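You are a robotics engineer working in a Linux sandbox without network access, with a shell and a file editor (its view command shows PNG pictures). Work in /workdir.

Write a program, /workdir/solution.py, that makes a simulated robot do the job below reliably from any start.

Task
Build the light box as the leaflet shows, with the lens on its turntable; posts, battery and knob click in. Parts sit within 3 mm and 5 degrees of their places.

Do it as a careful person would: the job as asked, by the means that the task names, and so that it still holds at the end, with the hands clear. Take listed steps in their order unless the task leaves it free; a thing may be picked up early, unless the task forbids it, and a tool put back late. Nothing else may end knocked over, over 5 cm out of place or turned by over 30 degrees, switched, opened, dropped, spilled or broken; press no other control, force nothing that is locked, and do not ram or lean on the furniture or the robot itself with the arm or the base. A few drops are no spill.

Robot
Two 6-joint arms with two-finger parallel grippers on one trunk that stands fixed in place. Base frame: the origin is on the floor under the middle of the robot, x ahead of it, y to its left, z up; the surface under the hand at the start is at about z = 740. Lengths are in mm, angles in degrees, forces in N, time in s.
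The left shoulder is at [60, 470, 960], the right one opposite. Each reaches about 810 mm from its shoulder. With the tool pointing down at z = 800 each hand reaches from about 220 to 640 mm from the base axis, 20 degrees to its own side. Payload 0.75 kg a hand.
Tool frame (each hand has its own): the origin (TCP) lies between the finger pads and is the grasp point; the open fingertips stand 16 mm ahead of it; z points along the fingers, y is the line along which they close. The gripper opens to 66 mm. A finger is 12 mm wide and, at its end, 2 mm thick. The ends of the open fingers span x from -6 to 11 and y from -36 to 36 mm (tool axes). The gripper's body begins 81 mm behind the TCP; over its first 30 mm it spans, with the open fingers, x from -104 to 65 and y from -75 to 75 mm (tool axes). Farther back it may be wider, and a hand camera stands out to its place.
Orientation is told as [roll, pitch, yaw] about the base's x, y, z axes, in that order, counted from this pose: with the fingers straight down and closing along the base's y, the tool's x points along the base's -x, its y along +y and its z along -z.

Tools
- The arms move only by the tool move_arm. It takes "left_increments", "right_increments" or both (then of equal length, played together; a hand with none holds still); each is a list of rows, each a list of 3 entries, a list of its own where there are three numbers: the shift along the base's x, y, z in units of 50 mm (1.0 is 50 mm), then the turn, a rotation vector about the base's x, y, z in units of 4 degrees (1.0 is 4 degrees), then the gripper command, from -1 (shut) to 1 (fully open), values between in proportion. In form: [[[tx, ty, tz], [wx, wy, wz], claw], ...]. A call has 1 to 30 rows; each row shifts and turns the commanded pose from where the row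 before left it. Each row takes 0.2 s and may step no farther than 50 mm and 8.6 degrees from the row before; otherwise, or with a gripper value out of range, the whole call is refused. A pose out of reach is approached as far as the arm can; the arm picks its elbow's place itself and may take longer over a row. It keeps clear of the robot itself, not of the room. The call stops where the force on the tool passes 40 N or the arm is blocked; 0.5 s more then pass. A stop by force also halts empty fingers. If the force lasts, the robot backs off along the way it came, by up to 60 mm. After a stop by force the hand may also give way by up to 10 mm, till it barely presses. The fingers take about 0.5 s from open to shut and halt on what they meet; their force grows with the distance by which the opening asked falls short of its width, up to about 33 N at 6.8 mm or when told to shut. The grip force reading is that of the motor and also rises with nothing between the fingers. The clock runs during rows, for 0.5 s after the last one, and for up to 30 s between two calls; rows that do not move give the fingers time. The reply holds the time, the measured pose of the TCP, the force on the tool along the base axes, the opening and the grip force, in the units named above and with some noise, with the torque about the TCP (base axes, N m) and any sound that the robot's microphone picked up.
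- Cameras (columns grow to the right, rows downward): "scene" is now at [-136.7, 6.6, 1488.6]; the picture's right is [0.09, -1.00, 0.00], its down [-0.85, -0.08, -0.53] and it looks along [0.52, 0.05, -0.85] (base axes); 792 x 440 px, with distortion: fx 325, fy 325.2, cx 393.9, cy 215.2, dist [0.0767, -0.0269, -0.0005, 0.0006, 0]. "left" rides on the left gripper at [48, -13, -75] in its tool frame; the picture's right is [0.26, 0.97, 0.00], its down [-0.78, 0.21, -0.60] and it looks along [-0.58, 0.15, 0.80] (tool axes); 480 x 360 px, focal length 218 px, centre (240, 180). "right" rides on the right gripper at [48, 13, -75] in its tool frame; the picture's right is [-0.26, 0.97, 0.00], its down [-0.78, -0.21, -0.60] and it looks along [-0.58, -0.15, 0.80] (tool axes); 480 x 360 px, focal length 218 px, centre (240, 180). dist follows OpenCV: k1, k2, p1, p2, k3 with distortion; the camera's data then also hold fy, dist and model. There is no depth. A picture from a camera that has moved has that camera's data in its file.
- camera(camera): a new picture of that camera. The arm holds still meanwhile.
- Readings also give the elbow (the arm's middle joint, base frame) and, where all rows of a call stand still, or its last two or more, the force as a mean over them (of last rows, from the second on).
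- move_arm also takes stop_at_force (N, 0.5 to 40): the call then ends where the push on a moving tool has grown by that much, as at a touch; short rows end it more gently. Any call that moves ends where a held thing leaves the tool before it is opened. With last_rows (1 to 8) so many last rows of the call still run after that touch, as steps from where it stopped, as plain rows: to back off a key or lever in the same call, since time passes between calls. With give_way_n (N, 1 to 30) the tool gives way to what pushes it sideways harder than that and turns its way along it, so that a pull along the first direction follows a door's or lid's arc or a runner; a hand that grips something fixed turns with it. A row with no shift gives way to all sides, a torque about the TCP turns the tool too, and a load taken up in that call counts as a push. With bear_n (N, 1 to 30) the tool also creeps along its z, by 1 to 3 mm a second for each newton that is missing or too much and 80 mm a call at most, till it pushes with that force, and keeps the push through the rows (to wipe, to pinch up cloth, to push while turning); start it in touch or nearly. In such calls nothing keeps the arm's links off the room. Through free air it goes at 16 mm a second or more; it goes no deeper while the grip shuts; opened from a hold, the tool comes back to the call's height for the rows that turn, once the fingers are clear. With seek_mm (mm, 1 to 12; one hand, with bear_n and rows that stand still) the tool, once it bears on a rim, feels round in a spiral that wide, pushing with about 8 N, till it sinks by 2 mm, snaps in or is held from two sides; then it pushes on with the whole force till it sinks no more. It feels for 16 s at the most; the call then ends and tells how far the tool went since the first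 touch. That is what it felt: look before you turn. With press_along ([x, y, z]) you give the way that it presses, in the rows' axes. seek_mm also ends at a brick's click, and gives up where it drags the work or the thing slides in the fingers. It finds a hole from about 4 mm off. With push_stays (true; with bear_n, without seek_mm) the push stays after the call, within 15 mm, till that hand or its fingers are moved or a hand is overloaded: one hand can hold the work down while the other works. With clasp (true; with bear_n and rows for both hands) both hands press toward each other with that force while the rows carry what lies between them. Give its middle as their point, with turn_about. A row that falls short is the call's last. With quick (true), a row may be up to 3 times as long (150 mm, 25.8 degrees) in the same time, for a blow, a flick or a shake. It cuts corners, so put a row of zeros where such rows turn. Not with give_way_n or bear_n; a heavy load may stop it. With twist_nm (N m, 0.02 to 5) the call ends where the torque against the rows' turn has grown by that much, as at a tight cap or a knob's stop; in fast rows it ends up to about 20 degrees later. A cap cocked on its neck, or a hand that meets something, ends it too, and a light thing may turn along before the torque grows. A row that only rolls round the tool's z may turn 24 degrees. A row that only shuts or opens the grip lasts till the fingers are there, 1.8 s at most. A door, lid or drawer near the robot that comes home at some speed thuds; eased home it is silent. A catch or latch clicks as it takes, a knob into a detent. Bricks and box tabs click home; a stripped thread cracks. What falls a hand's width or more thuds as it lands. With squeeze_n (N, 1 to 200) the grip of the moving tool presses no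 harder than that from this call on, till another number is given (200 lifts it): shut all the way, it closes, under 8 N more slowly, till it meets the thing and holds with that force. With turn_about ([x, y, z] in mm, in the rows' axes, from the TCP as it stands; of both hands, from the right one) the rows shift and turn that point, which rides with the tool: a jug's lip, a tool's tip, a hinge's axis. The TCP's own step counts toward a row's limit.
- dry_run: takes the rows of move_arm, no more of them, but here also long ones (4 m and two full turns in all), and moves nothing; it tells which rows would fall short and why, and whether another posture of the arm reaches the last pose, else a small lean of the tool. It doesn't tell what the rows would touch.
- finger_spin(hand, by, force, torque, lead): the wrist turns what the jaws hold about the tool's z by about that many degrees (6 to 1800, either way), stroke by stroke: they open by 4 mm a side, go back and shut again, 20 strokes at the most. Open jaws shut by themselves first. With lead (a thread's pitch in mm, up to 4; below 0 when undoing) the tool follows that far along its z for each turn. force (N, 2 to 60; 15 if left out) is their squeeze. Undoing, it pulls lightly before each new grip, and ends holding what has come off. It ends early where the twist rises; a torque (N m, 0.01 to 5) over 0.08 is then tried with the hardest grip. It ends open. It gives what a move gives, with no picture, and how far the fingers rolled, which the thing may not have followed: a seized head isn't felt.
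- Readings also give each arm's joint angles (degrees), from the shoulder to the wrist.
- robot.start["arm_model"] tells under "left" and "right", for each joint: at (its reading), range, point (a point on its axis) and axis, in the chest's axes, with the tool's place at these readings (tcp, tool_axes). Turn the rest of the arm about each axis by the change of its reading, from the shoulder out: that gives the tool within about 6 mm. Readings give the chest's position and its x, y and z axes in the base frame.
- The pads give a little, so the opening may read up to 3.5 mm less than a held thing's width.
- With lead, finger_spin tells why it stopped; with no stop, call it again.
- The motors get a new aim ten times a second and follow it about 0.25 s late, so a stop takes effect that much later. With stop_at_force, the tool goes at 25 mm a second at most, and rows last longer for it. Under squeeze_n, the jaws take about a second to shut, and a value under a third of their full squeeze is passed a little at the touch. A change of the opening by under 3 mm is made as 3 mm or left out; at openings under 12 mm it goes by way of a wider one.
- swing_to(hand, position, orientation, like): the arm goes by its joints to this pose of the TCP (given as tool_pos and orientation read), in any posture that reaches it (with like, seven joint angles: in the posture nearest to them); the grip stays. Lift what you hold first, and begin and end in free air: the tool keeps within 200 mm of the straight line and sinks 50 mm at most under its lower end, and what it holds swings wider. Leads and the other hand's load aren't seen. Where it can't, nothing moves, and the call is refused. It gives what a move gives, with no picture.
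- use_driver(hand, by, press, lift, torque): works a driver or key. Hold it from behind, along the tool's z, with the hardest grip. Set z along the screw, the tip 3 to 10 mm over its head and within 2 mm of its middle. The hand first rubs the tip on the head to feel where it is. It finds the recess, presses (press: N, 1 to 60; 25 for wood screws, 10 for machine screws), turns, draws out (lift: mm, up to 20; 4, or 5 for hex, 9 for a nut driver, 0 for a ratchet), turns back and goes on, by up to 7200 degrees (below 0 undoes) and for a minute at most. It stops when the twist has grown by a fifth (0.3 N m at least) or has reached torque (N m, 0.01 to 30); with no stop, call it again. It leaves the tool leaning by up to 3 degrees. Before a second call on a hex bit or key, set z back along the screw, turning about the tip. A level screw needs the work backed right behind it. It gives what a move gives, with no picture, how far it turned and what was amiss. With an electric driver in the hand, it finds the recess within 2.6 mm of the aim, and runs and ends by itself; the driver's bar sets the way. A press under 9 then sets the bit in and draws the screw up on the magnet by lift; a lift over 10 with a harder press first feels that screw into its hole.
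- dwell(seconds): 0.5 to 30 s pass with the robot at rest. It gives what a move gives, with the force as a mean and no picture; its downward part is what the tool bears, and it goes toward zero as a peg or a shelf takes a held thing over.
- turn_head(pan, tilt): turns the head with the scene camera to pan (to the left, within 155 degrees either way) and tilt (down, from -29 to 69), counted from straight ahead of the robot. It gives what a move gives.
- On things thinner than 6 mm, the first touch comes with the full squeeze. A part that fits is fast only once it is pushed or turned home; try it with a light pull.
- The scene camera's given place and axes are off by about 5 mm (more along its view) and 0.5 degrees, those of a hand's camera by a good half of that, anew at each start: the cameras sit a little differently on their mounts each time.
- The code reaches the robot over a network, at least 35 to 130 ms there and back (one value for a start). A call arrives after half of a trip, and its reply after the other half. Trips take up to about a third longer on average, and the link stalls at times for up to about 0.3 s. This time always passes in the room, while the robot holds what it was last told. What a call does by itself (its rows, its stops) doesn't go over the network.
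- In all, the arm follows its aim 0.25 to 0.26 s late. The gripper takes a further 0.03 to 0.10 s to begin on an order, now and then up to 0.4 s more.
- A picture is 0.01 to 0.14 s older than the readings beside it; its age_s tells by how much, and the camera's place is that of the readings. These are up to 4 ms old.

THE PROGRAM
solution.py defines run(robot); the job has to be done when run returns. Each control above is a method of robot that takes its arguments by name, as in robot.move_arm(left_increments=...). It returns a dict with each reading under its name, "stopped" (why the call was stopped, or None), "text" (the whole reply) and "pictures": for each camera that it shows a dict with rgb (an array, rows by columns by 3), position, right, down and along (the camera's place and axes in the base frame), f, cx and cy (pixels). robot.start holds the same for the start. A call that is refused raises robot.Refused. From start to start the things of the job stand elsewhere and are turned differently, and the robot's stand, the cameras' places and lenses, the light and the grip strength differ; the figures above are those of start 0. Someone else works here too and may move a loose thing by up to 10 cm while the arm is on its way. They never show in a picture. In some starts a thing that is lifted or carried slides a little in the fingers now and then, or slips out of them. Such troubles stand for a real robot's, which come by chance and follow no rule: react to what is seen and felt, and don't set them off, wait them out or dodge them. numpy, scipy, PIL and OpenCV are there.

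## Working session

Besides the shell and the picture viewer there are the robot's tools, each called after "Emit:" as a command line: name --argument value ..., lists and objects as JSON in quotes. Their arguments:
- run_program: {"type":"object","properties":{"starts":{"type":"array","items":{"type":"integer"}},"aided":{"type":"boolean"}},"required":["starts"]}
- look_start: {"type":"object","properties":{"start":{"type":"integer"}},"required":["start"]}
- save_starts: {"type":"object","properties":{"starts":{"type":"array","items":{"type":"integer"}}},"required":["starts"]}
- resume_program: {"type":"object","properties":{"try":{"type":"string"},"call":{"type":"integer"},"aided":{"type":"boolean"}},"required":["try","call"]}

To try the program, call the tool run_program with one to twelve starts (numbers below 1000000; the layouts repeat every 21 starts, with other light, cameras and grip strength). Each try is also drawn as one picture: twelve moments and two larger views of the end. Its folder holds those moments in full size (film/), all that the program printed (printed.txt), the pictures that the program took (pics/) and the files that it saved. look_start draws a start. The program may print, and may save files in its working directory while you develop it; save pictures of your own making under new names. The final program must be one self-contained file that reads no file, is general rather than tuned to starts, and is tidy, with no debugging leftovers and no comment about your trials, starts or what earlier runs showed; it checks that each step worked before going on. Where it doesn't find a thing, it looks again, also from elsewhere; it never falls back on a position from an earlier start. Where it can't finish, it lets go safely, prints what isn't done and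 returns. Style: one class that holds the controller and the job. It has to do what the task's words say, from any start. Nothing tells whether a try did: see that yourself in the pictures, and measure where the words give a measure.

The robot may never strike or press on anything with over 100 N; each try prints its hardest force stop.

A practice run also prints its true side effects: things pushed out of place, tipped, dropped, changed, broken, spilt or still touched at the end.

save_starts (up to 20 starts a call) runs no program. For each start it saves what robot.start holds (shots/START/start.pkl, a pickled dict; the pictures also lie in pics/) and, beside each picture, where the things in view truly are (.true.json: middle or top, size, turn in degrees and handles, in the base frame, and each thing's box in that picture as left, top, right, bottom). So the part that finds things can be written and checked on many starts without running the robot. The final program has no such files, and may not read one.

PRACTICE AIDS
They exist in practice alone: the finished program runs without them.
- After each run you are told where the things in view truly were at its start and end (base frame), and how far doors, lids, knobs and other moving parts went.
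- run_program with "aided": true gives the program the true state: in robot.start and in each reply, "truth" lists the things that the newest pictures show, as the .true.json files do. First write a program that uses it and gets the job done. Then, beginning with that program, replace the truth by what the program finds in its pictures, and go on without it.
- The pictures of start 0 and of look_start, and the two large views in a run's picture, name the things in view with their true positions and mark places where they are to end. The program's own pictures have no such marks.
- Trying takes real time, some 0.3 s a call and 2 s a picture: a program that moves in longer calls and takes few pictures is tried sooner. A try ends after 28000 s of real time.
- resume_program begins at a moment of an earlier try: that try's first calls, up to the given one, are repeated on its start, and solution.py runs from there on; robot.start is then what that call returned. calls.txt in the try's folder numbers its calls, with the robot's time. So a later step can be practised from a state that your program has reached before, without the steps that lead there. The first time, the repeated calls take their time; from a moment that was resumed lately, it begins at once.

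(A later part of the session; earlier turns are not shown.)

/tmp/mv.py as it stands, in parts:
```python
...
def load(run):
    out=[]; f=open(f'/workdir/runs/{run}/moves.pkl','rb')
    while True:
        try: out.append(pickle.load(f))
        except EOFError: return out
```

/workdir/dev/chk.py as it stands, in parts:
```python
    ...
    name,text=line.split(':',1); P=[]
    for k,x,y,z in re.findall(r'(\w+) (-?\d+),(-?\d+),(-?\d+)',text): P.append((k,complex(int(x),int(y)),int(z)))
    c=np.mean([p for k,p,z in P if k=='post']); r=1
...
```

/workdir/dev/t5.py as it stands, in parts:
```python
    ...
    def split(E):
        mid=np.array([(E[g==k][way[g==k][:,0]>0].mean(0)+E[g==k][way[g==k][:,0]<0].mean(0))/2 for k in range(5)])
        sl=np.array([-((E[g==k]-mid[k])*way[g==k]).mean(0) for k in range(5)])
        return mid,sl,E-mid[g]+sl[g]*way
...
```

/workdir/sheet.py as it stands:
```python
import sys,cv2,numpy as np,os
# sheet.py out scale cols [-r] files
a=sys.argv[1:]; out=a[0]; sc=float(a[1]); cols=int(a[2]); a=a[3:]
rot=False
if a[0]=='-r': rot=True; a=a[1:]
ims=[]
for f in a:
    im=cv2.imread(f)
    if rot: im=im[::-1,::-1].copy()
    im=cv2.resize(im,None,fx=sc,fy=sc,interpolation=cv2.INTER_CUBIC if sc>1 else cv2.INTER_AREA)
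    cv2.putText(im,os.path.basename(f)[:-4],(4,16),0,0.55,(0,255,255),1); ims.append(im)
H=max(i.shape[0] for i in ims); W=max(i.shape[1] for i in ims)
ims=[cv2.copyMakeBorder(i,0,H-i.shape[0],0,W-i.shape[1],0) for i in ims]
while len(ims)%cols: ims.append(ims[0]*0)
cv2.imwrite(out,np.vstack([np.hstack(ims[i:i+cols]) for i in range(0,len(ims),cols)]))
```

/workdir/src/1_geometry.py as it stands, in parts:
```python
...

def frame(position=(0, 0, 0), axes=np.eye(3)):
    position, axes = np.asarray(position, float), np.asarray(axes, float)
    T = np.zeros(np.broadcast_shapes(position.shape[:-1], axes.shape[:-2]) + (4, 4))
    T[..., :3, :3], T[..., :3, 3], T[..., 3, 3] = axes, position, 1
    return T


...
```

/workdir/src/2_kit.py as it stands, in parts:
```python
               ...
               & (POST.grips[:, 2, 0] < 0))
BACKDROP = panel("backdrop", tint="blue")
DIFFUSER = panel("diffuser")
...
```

```bash
cd /workdir; cat > dev/console.py <<'E'
# console.py run e-file out: latest hand pictures that show the battery and knob, cropped
import sys,re,json,glob,os,numpy as np,cv2
run,ef,out=sys.argv[1:4]; tiles=[]
for line in open(ef):
    name,text=line.split(':',1)
    P=[(k,complex(int(x),int(y))) for k,x,y,z in re.findall(r'(\w+) (-?\d+),(-?\d+),(-?\d+)',text)]
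    posts=[p for k,p in P if k=='post']; c=np.mean(posts); b=[p for k,p in P if k=='backdrop'][0]; r=(b-c)/abs(b-c)
    t=c+r*complex(13,-134); T=np.array([t.real,t.imag,790.])
    files=sorted(glob.glob(f'runs/{run}_start{name}/pics/*_right.json')+glob.glob(f'runs/{run}_start{name}/pics/*_left.json'),key=lambda f:int(os.path.basename(f).split('_')[0]))
    last=int(os.path.basename(files[-1]).split('_')[0]); got=[]
    for f in files[::-1]:
        j=json.load(open(f)); d=T-np.array(j['position']); z=d@j['along']
        if z<80: continue
        u=240+j['f']*(d@j['right'])/z; v=180+j['f']*(d@j['down'])/z
        rel=(complex(*j['position'][:2])-c)/r
        if 70<u<410 and 40<v<300 and rel.imag<-135 and z<420 and not (v<170 and abs(u-240)>60 and False):
            im=cv2.imread(f[:-5]+'.png'); h=int(max(30,218*75/z)); s=260/(2*h)
            M=np.array([[-s,0,130+s*u],[0,-s,130+s*v]]); crop=cv2.warpAffine(im,M,(260,260),flags=cv2.INTER_CUBIC)
            hsv=cv2.cvtColor(crop,cv2.COLOR_BGR2HSV)
            green=((hsv[...,0]>45)&(hsv[...,0]<90)&(hsv[...,1]>70)).mean(); orange=((hsv[...,0]>3)&(hsv[...,0]<16)&(hsv[...,1]>150)&(hsv[...,2]>90)).mean()
            if green>0.02 and orange>0.003:
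                cv2.putText(crop,f'{name} {os.path.basename(f)[:-5]}/{last}',(3,14),0,0.5,(0,255,255),1); got.append(crop)
        if len(got)==1: break
    tiles+=got or [np.zeros((260,260,3),np.uint8)]
while len(tiles)%4: tiles.append(tiles[0]*0)
cv2.imwrite(out,np.vstack([np.hstack(tiles[i:i+4]) for i in range(0,len(tiles),4)]))
E
python3 dev/console.py 030 /tmp/e30.txt /tmp/con30.png; python3 sheet.py /tmp/end30.png 0.55 3 runs/030_start*/film/11_*.png
```

```text
(no output)
```

View /tmp/con30.png

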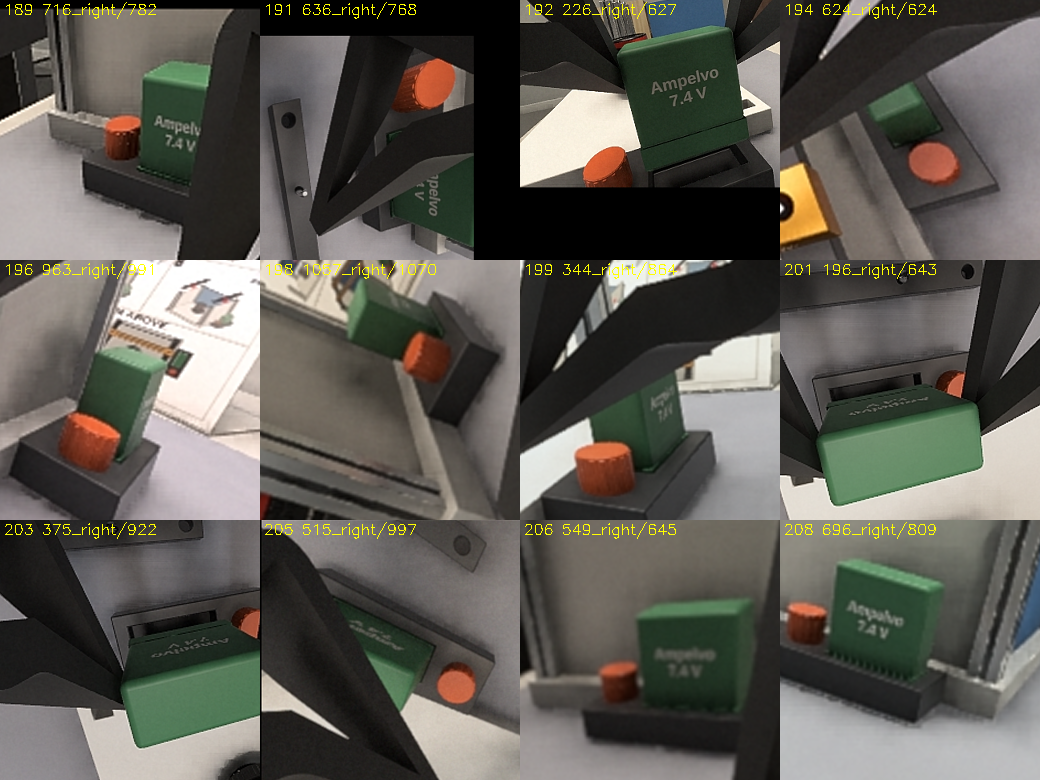

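View /tmp/end30.png

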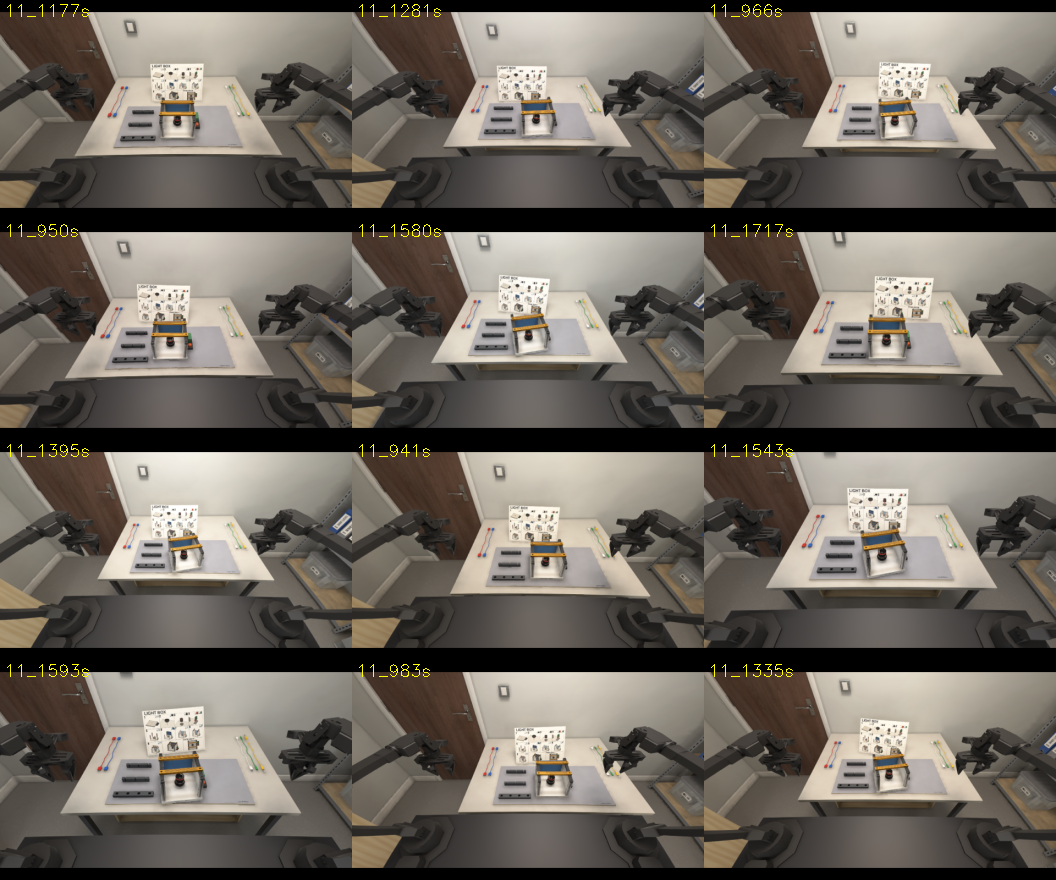

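```bash
cd /workdir; cat > dev/console2.py <<'E'
# console2.py run e-file out start:first_picture ...: pictures after that one which show most of battery and knob
import sys,re,json,glob,os,numpy as np,cv2
run,ef,out=sys.argv[1:4]; want=dict(a.split(':') for a in sys.argv[4:]); tiles=[]
for line in open(ef):
    name,text=line.split(':',1)
    if name not in want: continue
    P=[(k,complex(int(x),int(y))) for k,x,y,z in re.findall(r'(\w+) (-?\d+),(-?\d+),(-?\d+)',text)]
    posts=[p for k,p in P if k=='post']; c=np.mean(posts); b=[p for k,p in P if k=='backdrop'][0]; r=(b-c)/abs(b-c)
    t=c+r*complex(13,-134); T=np.array([t.real,t.imag,790.]); got=[]
    for f in glob.glob(f'runs/{run}_start{name}/pics/*_right.json')+glob.glob(f'runs/{run}_start{name}/pics/*_left.json'):
        n=int(os.path.basename(f).split('_')[0])
        if n<int(want[name]): continue
        j=json.load(open(f)); d=T-np.array(j['position']); z=d@j['along']
        if z<60: continue
        u=240+j['f']*(d@j['right'])/z; v=180+j['f']*(d@j['down'])/z
        if 0<u<480 and 0<v<360:
            im=cv2.imread(f[:-5]+'.png'); h=int(max(30,218*85/z)); s=260/(2*h)
            M=np.array([[-s,0,130+s*u],[0,-s,130+s*v]]); crop=cv2.warpAffine(im,M,(260,260),flags=cv2.INTER_CUBIC)
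            hsv=cv2.cvtColor(crop,cv2.COLOR_BGR2HSV)
            green=((hsv[...,0]>45)&(hsv[...,0]<90)&(hsv[...,1]>70)).mean(); orange=((hsv[...,0]>3)&(hsv[...,0]<13)&(hsv[...,1]>130)&(hsv[...,2]>90)).mean()
            cv2.putText(crop,f'{name} {os.path.basename(f)[:-5]}',(3,14),0,0.5,(0,255,255),1); got.append((min(green,0.06)+min(4*orange,0.06)+0.1*green,crop))
    got.sort(key=lambda g:-g[0]); row=[g[1] for g in got[:4]]
    tiles+=row+[np.zeros((260,260,3),np.uint8)]*(4-len(row))
cv2.imwrite(out,np.vstack([np.hstack(tiles[i:i+4]) for i in range(0,len(tiles),4)]))
E
python3 dev/console2.py 030 /tmp/e30.txt /tmp/con30b.png 191:400 192:245 201:215 203:395
```

```text
(no output)
```

View /tmp/con30b.png

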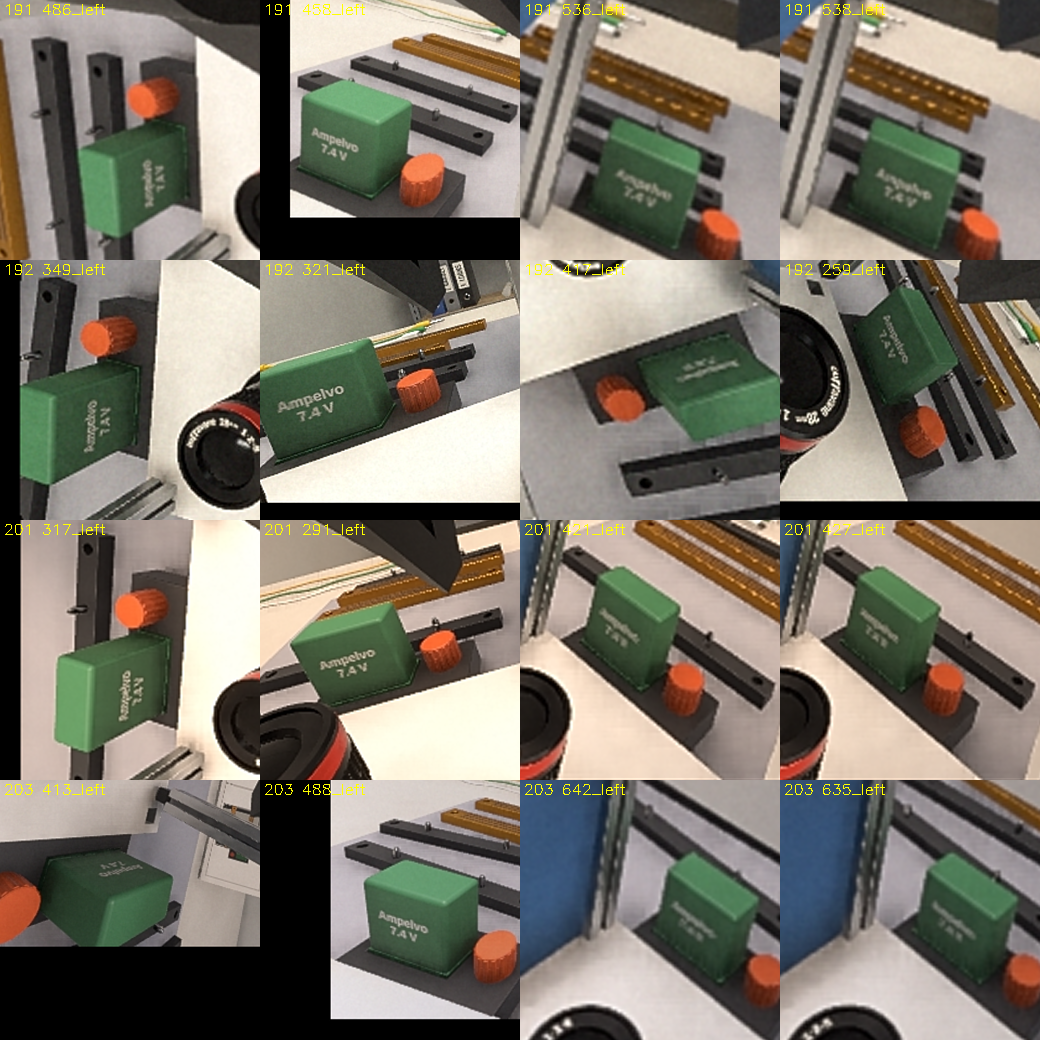

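```bash
cd /workdir; cat runs/030_start196/printed.txt; ls runs/030_start196/film; awk '$2>470 && $2<900 && $4=="camera"' runs/030_start196/calls.txt | awk '{printf "%s@%s ",$1,$2}'; echo; ls runs/030_start196/pics | grep png | tr '\n' ' ' | sed 's/.png//g' | cut -c1-4500
```

```text
Trouble: the knob does not go in.
Trouble: the fingers met something on their way to the battery.
Trouble: the fingers met something on their way to the battery.
Trouble: the right arm was stopped: stopped in row 4 (right hand): the force on the tool passed its limit at 40 N (the readings are from after the stop); the commanded pose is now the measured one.
Trouble: the light bar is not where it was.
The light box is built.
00_0s.png
01_47s.png
02_89s.png
03_150s.png
04_228s.png
05_363s.png
06_517s.png
07_751s.png
08_883s.png
09_1091s.png
10_1279s.png
11_1580s.png
237@470.2 243@477.2 245@480.2 248@487.2 250@488.6 258@496.8 259@497.1 261@498.6 272@509.2 273@509.5 275@516.9 277@518.2 285@526.1 286@526.4 288@527.8 296@535.6 297@535.9 299@538.2 301@539.6 309@547.6 310@547.9 312@549.9 314@556.9 316@558.5 328@571.0 332@574.9 333@575.1 336@578.7 345@590.8 347@598.2 353@608.3 355@614.6 361@625.2 363@632.5 372@642.7 374@647.8 380@655.0 383@663.5 389@670.5 391@677.3 393@683.1 395@688.3 397@693.5 399@695.1 414@723.3 420@729.8 422@733.7 424@740.1 427@748.8 429@750.1 442@777.8 448@784.7 451@798.1 454@803.1 457@812.1 459@813.4 472@834.0 478@840.9 481@851.4 484@860.1 486@861.4 501@884.9 507@892.0 
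000_left 000_right 000_scene 005_scene 006_scene 009_left 014_left 017_left 023_right 026_right 030_right 033_right 037_right 045_right 048_right 051_left 053_left 062_left 067_left 068_right 070_right 077_right 079_right 081_right 086_right 089_right 091_right 096_right 103_right 107_right 109_left 112_left 116_left 118_left 123_left 127_left 128_right 132_left 137_left 143_left 147_left 150_right 158_right 160_left 162_right 169_left 173_right 175_right 177_right 179_right 191_right 198_left 201_left 208_left 211_left 213_right 221_left 223_right 225_right 229_right 231_right 239_right 245_left 250_left 256_left 263_left 270_left 275_right 281_right 283_right 287_left 289_left 297_right 298_left 300_left 311_right 312_left 315_left 317_left 325_right 326_left 328_left 336_right 337_left 339_left 341_left 350_right 351_left 353_right 355_left 357_left 369_left 374_left 375_right 378_right 387_right 389_right 396_right 398_right 404_right 406_right 416_right 418_right 424_right 427_right 433_right 436_right 438_left 440_left 442_left 444_left 460_right 466_right 468_right 470_left 473_left 475_left 489_left 495_left 499_left 502_right 505_right 507_right 521_left 527_left 530_left 533_right 535_right 551_left 557_left 560_left 563_right 565_right 579_left 585_left 587_left 590_right 592_right 594_right 606_left 607_right 609_right 611_right 617_right 620_left 621_right 623_right 625_right 631_right 633_right 643_left 649_left 652_left 655_right 663_right 666_right 669_left 673_left 675_left 677_left 681_left 683_left 697_left 703_left 705_left 708_right 710_right 712_right 718_right 720_right 722_right 725_left 726_right 729_right 731_right 734_right 736_right 741_right 744_left 745_right 747_right 749_right 751_right 759_left 760_right 763_right 766_right 768_right 775_right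 777_right 790_right 792_right 795_right 802_right 805_right 811_right 814_right 817_left 819_left 823_left 825_left 827_left 830_left 834_left 835_right 837_right 843_right 845_right 847_left 849_left 854_left 856_left 858_left 862_left 863_right 866_right 869_right 872_right 875_right 881_right 884_right 886_left 888_left 894_left 896_left 898_left 900_left 904_left 905_right 908_right 911_right 914_right 917_right 923_right 926_right 928_left 930_left 934_left 936_left 939_left 943_left 944_right 947_right 950_right 955_right 963_right 966_right 974_right 977_right 985_right 987_right 989_left 991_right 
```

```bash
cd /workdir/runs/030_start196/pics; python3 ../../../sheet.py /tmp/s196.png 0.62 4 -r 369_left.png 375_right.png 378_right.png 387_right.png 389_right.png 396_right.png 398_right.png 404_right.png 406_right.png 416_right.png 418_right.png 424_right.png 427_right.png 433_right.png 436_right.png 438_left.png; sed -n 326,400p ../calls.txt | awk '{printf "%s@%s:%s ",$1,$2,substr($4,1,1)}'
```

```text
326@569.9:m 327@570.9:m 328@571.0:c 329@571.9:m 330@572.9:m 331@574.8:m 332@574.9:c 333@575.1:c 334@576.6:m 335@578.6:m 336@578.7:c 337@580.1:m 338@581.3:m 339@582.5:m 340@583.7:m 341@584.4:m 342@586.0:m 343@589.5:m 344@590.7:m 345@590.8:c 346@598.1:m 347@598.2:c 348@599.7:m 349@600.8:m 350@602.2:m 351@604.2:m 352@608.2:m 353@608.3:c 354@614.5:m 355@614.6:c 356@616.1:m 357@617.0:m 358@618.4:m 359@620.4:m 360@625.1:m 361@625.2:c 362@632.5:m 363@632.5:c 364@634.0:m 365@635.0:m 366@636.0:m 367@637.0:m 368@638.0:m 369@639.4:m 370@640.9:m 371@642.6:m 372@642.7:c 373@647.8:m 374@647.8:c 375@649.5:m 376@650.9:m 377@651.7:m 378@653.0:m 379@655.0:m 380@655.0:c 381@662.2:m 382@663.4:m 383@663.5:c 384@664.8:m 385@665.8:m 386@667.1:m 387@668.6:m 388@670.4:m 389@670.5:c 390@677.2:m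 391@677.3:c 392@683.0:m 393@683.1:c 394@688.2:m 395@688.3:c 396@693.4:m 397@693.5:c 398@695.1:m 399@695.1:c 400@696.4:m 
```

View /tmp/s196.png

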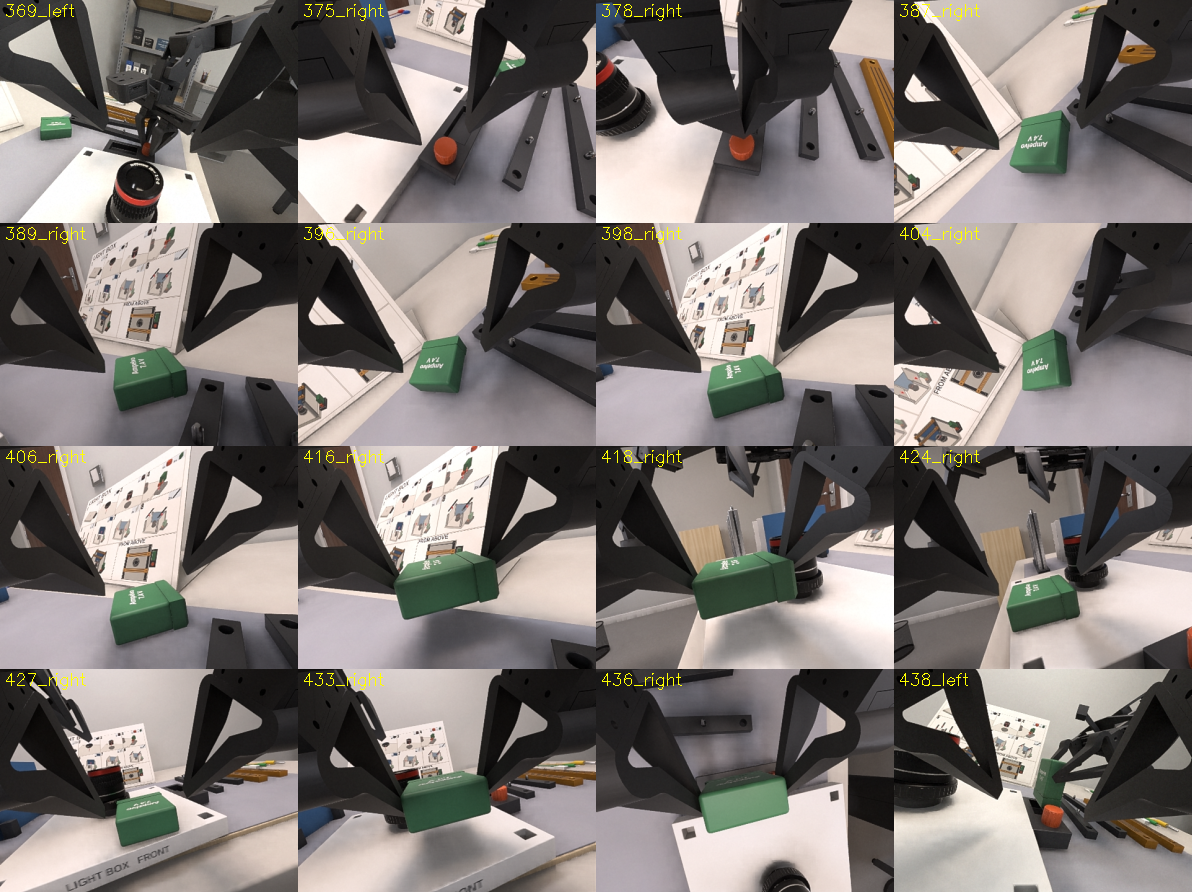

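```bash
cd /workdir/runs/030_start196/pics; python3 ../../../sheet.py /tmp/s196.png 0.5 5 -r 708_right.png 710_right.png 712_right.png 718_right.png 720_right.png 722_right.png 725_left.png 726_right.png 729_right.png 731_right.png 734_right.png 736_right.png 741_right.png 744_left.png 745_right.png 747_right.png 749_right.png 751_right.png 759_left.png 760_right.png 763_right.png 766_right.png 768_right.png 775_right.png 777_right.png 790_right.png 792_right.png 795_right.png 802_right.png 805_right.png
```

```text
(no output)
```

View /tmp/s196.png

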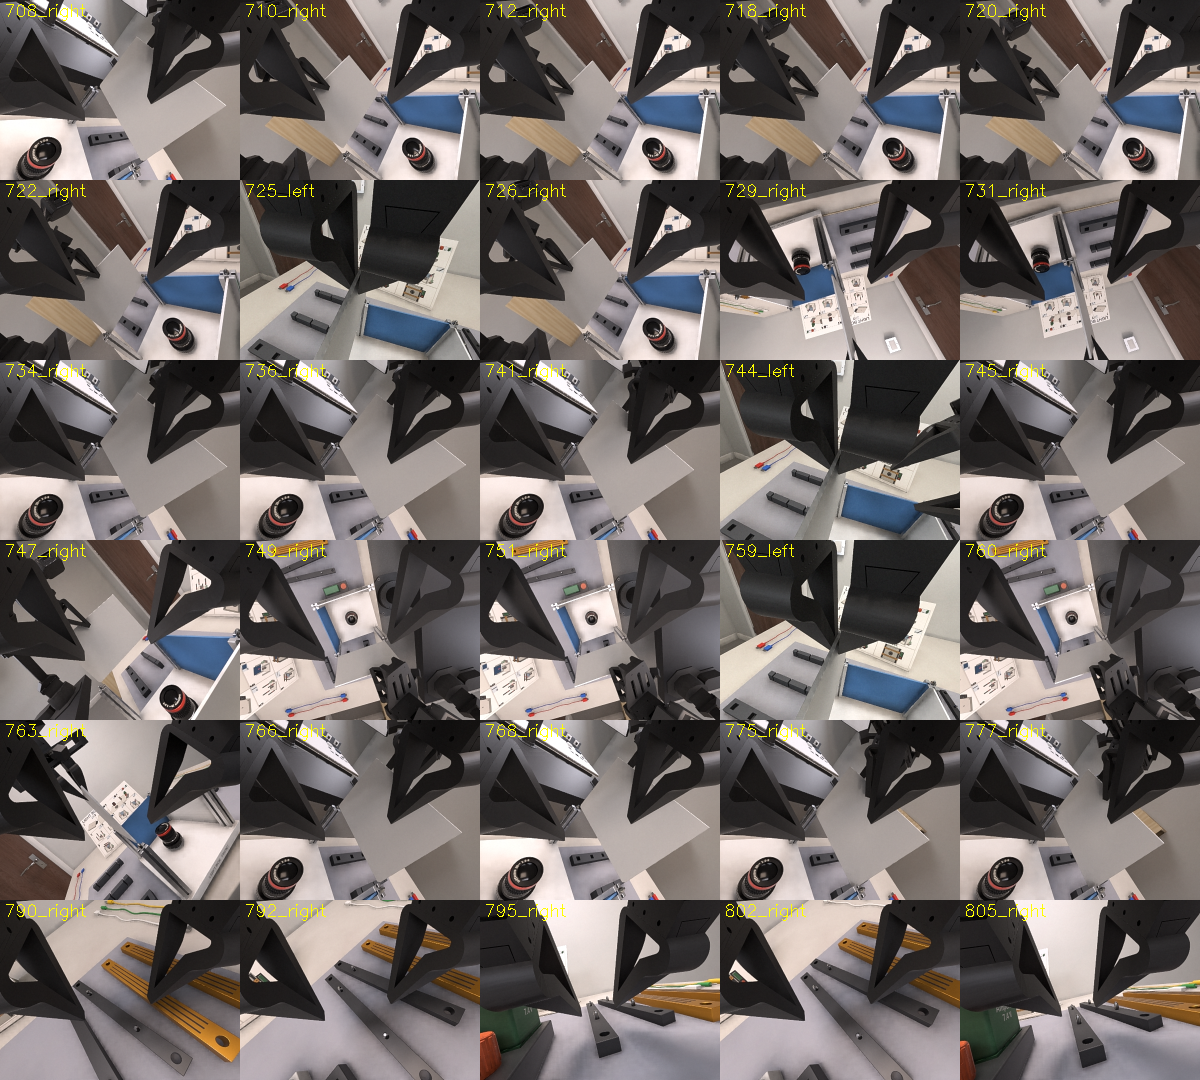

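```bash
cd /workdir; sed -n 1,32p solution.py; grep -n '^class \|^import\|^from\|print(\|open(\|truth\|sleep' solution.py; grep -n '#' solution.py | grep -v -- '-----' | cut -c1-170; python3 - <<'E'
import ast,re
s=open('/workdir/solution.py').read(); t=ast.parse(s)
names=[n.name for n in ast.walk(t) if isinstance(n,ast.FunctionDef)]
names+=[x.id for n in t.body if isinstance(n,ast.Assign) for tg in n.targets for x in ast.walk(tg) if isinstance(x,ast.Name)]
print('unused:',[n for n in set(names) if len(re.findall(r'\b'+n+r'\b',s))<2])
E
```

```text
"""Builds the light box in the leaflet's order.

Every thing is a model with edges and solids. A Kalman filter fits the edges to the pictures and so
finds the parts, their seat in the fingers and the arms' own errors. Grips, viewpoints and paths are
searched against the solids. Lengths are in mm, angles in degrees, forces in N.
"""
from contextlib import suppress
from types import SimpleNamespace as Record

import cv2
import numpy as np
from scipy.ndimage import grey_erosion
from scipy.optimize import linprog, lsq_linear
from scipy.sparse.csgraph import dijkstra
from scipy.spatial.transform import Rotation

# ---------------------------------------------------------------- frames

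X, Y, Z = np.eye(3)
RAD = np.pi / 180


def frame(position=(0, 0, 0), axes=np.eye(3)):
    position, axes = np.asarray(position, float), np.asarray(axes, float)
    T = np.zeros(np.broadcast_shapes(position.shape[:-1], axes.shape[:-2]) + (4, 4))
    T[..., :3, :3], T[..., :3, 3], T[..., 3, 3] = axes, position, 1
    return T


def shift(x=0, y=0, z=0):
    return frame(np.stack(np.broadcast_arrays(x, y, z), -1))

7:from contextlib import suppress
8:from types import SimpleNamespace as Record
10:import cv2
11:import numpy as np
12:from scipy.ndimage import grey_erosion
13:from scipy.optimize import linprog, lsq_linear
14:from scipy.sparse.csgraph import dijkstra
15:from scipy.spatial.transform import Rotation
753:class LightBoxBuilder:
2315:                print(f"Trouble: {trouble}.")
2357:        print("Not done: " + ", ".join(undone) + "." if undone else "The light box is built.")
95:LONGEST_REACH = 603.0  # from the shoulder to the wrist, with the elbow still a little bent
99:SPARE = np.array([1, 0.3, 1, 1, 1, 1])  # share of a leeway by which each joint may pass these limits
101:LEVERS = np.array([9, 9, 7, 3.5, 4, 2.5])  # mm that a degree of each joint moves the hand
102:STIFFNESS = np.array([1.35, 4.5, 6.5, 2, 2.2, 1])  # N m per degree
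104:PAD = np.array([3.5, 0, 9])  # middle between the pads, in the tool frame
209:# Corners of a finger, y counted outward from its pad: the tip, the two long edges, the root.
228:# An edge row is a point, its tangent, the normals of the two faces that meet there, and a mark:
229:# the first face is brighter or darker than what lies beyond, either may be, or the edge shows only in outline,
230:# as on a curved surface, or only as a dark outline. A solid is a middle, half sizes, and whether it is round.
346:# The deck's frame lies on its top at the centre pin, x toward the leaflet. The deck is loose on the work
347:# board, whose frame is where the deck's is at first. A part's frame lies at its foot, z up as it is built in.
353:HANDY_DECK = 448.0  # here both arms reach all round the deck with bent elbows
354:NEAREST_DECK = 400.0  # here it leaves room to get at what lies behind it
355:LONGEST_DRAW = 70.0  # any farther, and the near posts would stand beyond the board's edge
356:LEFT_MOVED = 44.0  # how far from its first place the deck may stay
357:STICK_HEIGHT, STICK_LIFT = 22.5, 34.0  # of a pushing post's foot over the board, and between strokes
476:# Held like this, a post hangs from the fingers as a stick with which to push things.
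484:# The leaflet's steps: a sort of part and its place on the deck.
490:# Where the racks on the work board hold their parts.
708:DRIFT = [0.7, 0.7, 0.7, 0.15, 0.15, 0.15]  # what an arm's error changes by from posture to posture
709:SLIDE = np.array([1.5, 0.4, 1.5, 0.4, 1.5, 0.4])  # how a part may shift between the pads
710:KNOCK = np.array([6, 6, 0.01, 0.01, 0.01, 2])  # how a thing may shift on its support
711:LEAN = np.array([0, 0, 0.4, 1, 1, 0])  # how it may lie across a step, for each degree
712:TOPPLED = np.array([3, 3, 4, 3, 3, 8])  # how well a fallen post is known from one view
1860:        with suppress(RuntimeError):  # at the joints' limits the next route leads out
1976:            if not self.loose(sort):  # the other hand can't see there
unused: ['__init__']
```

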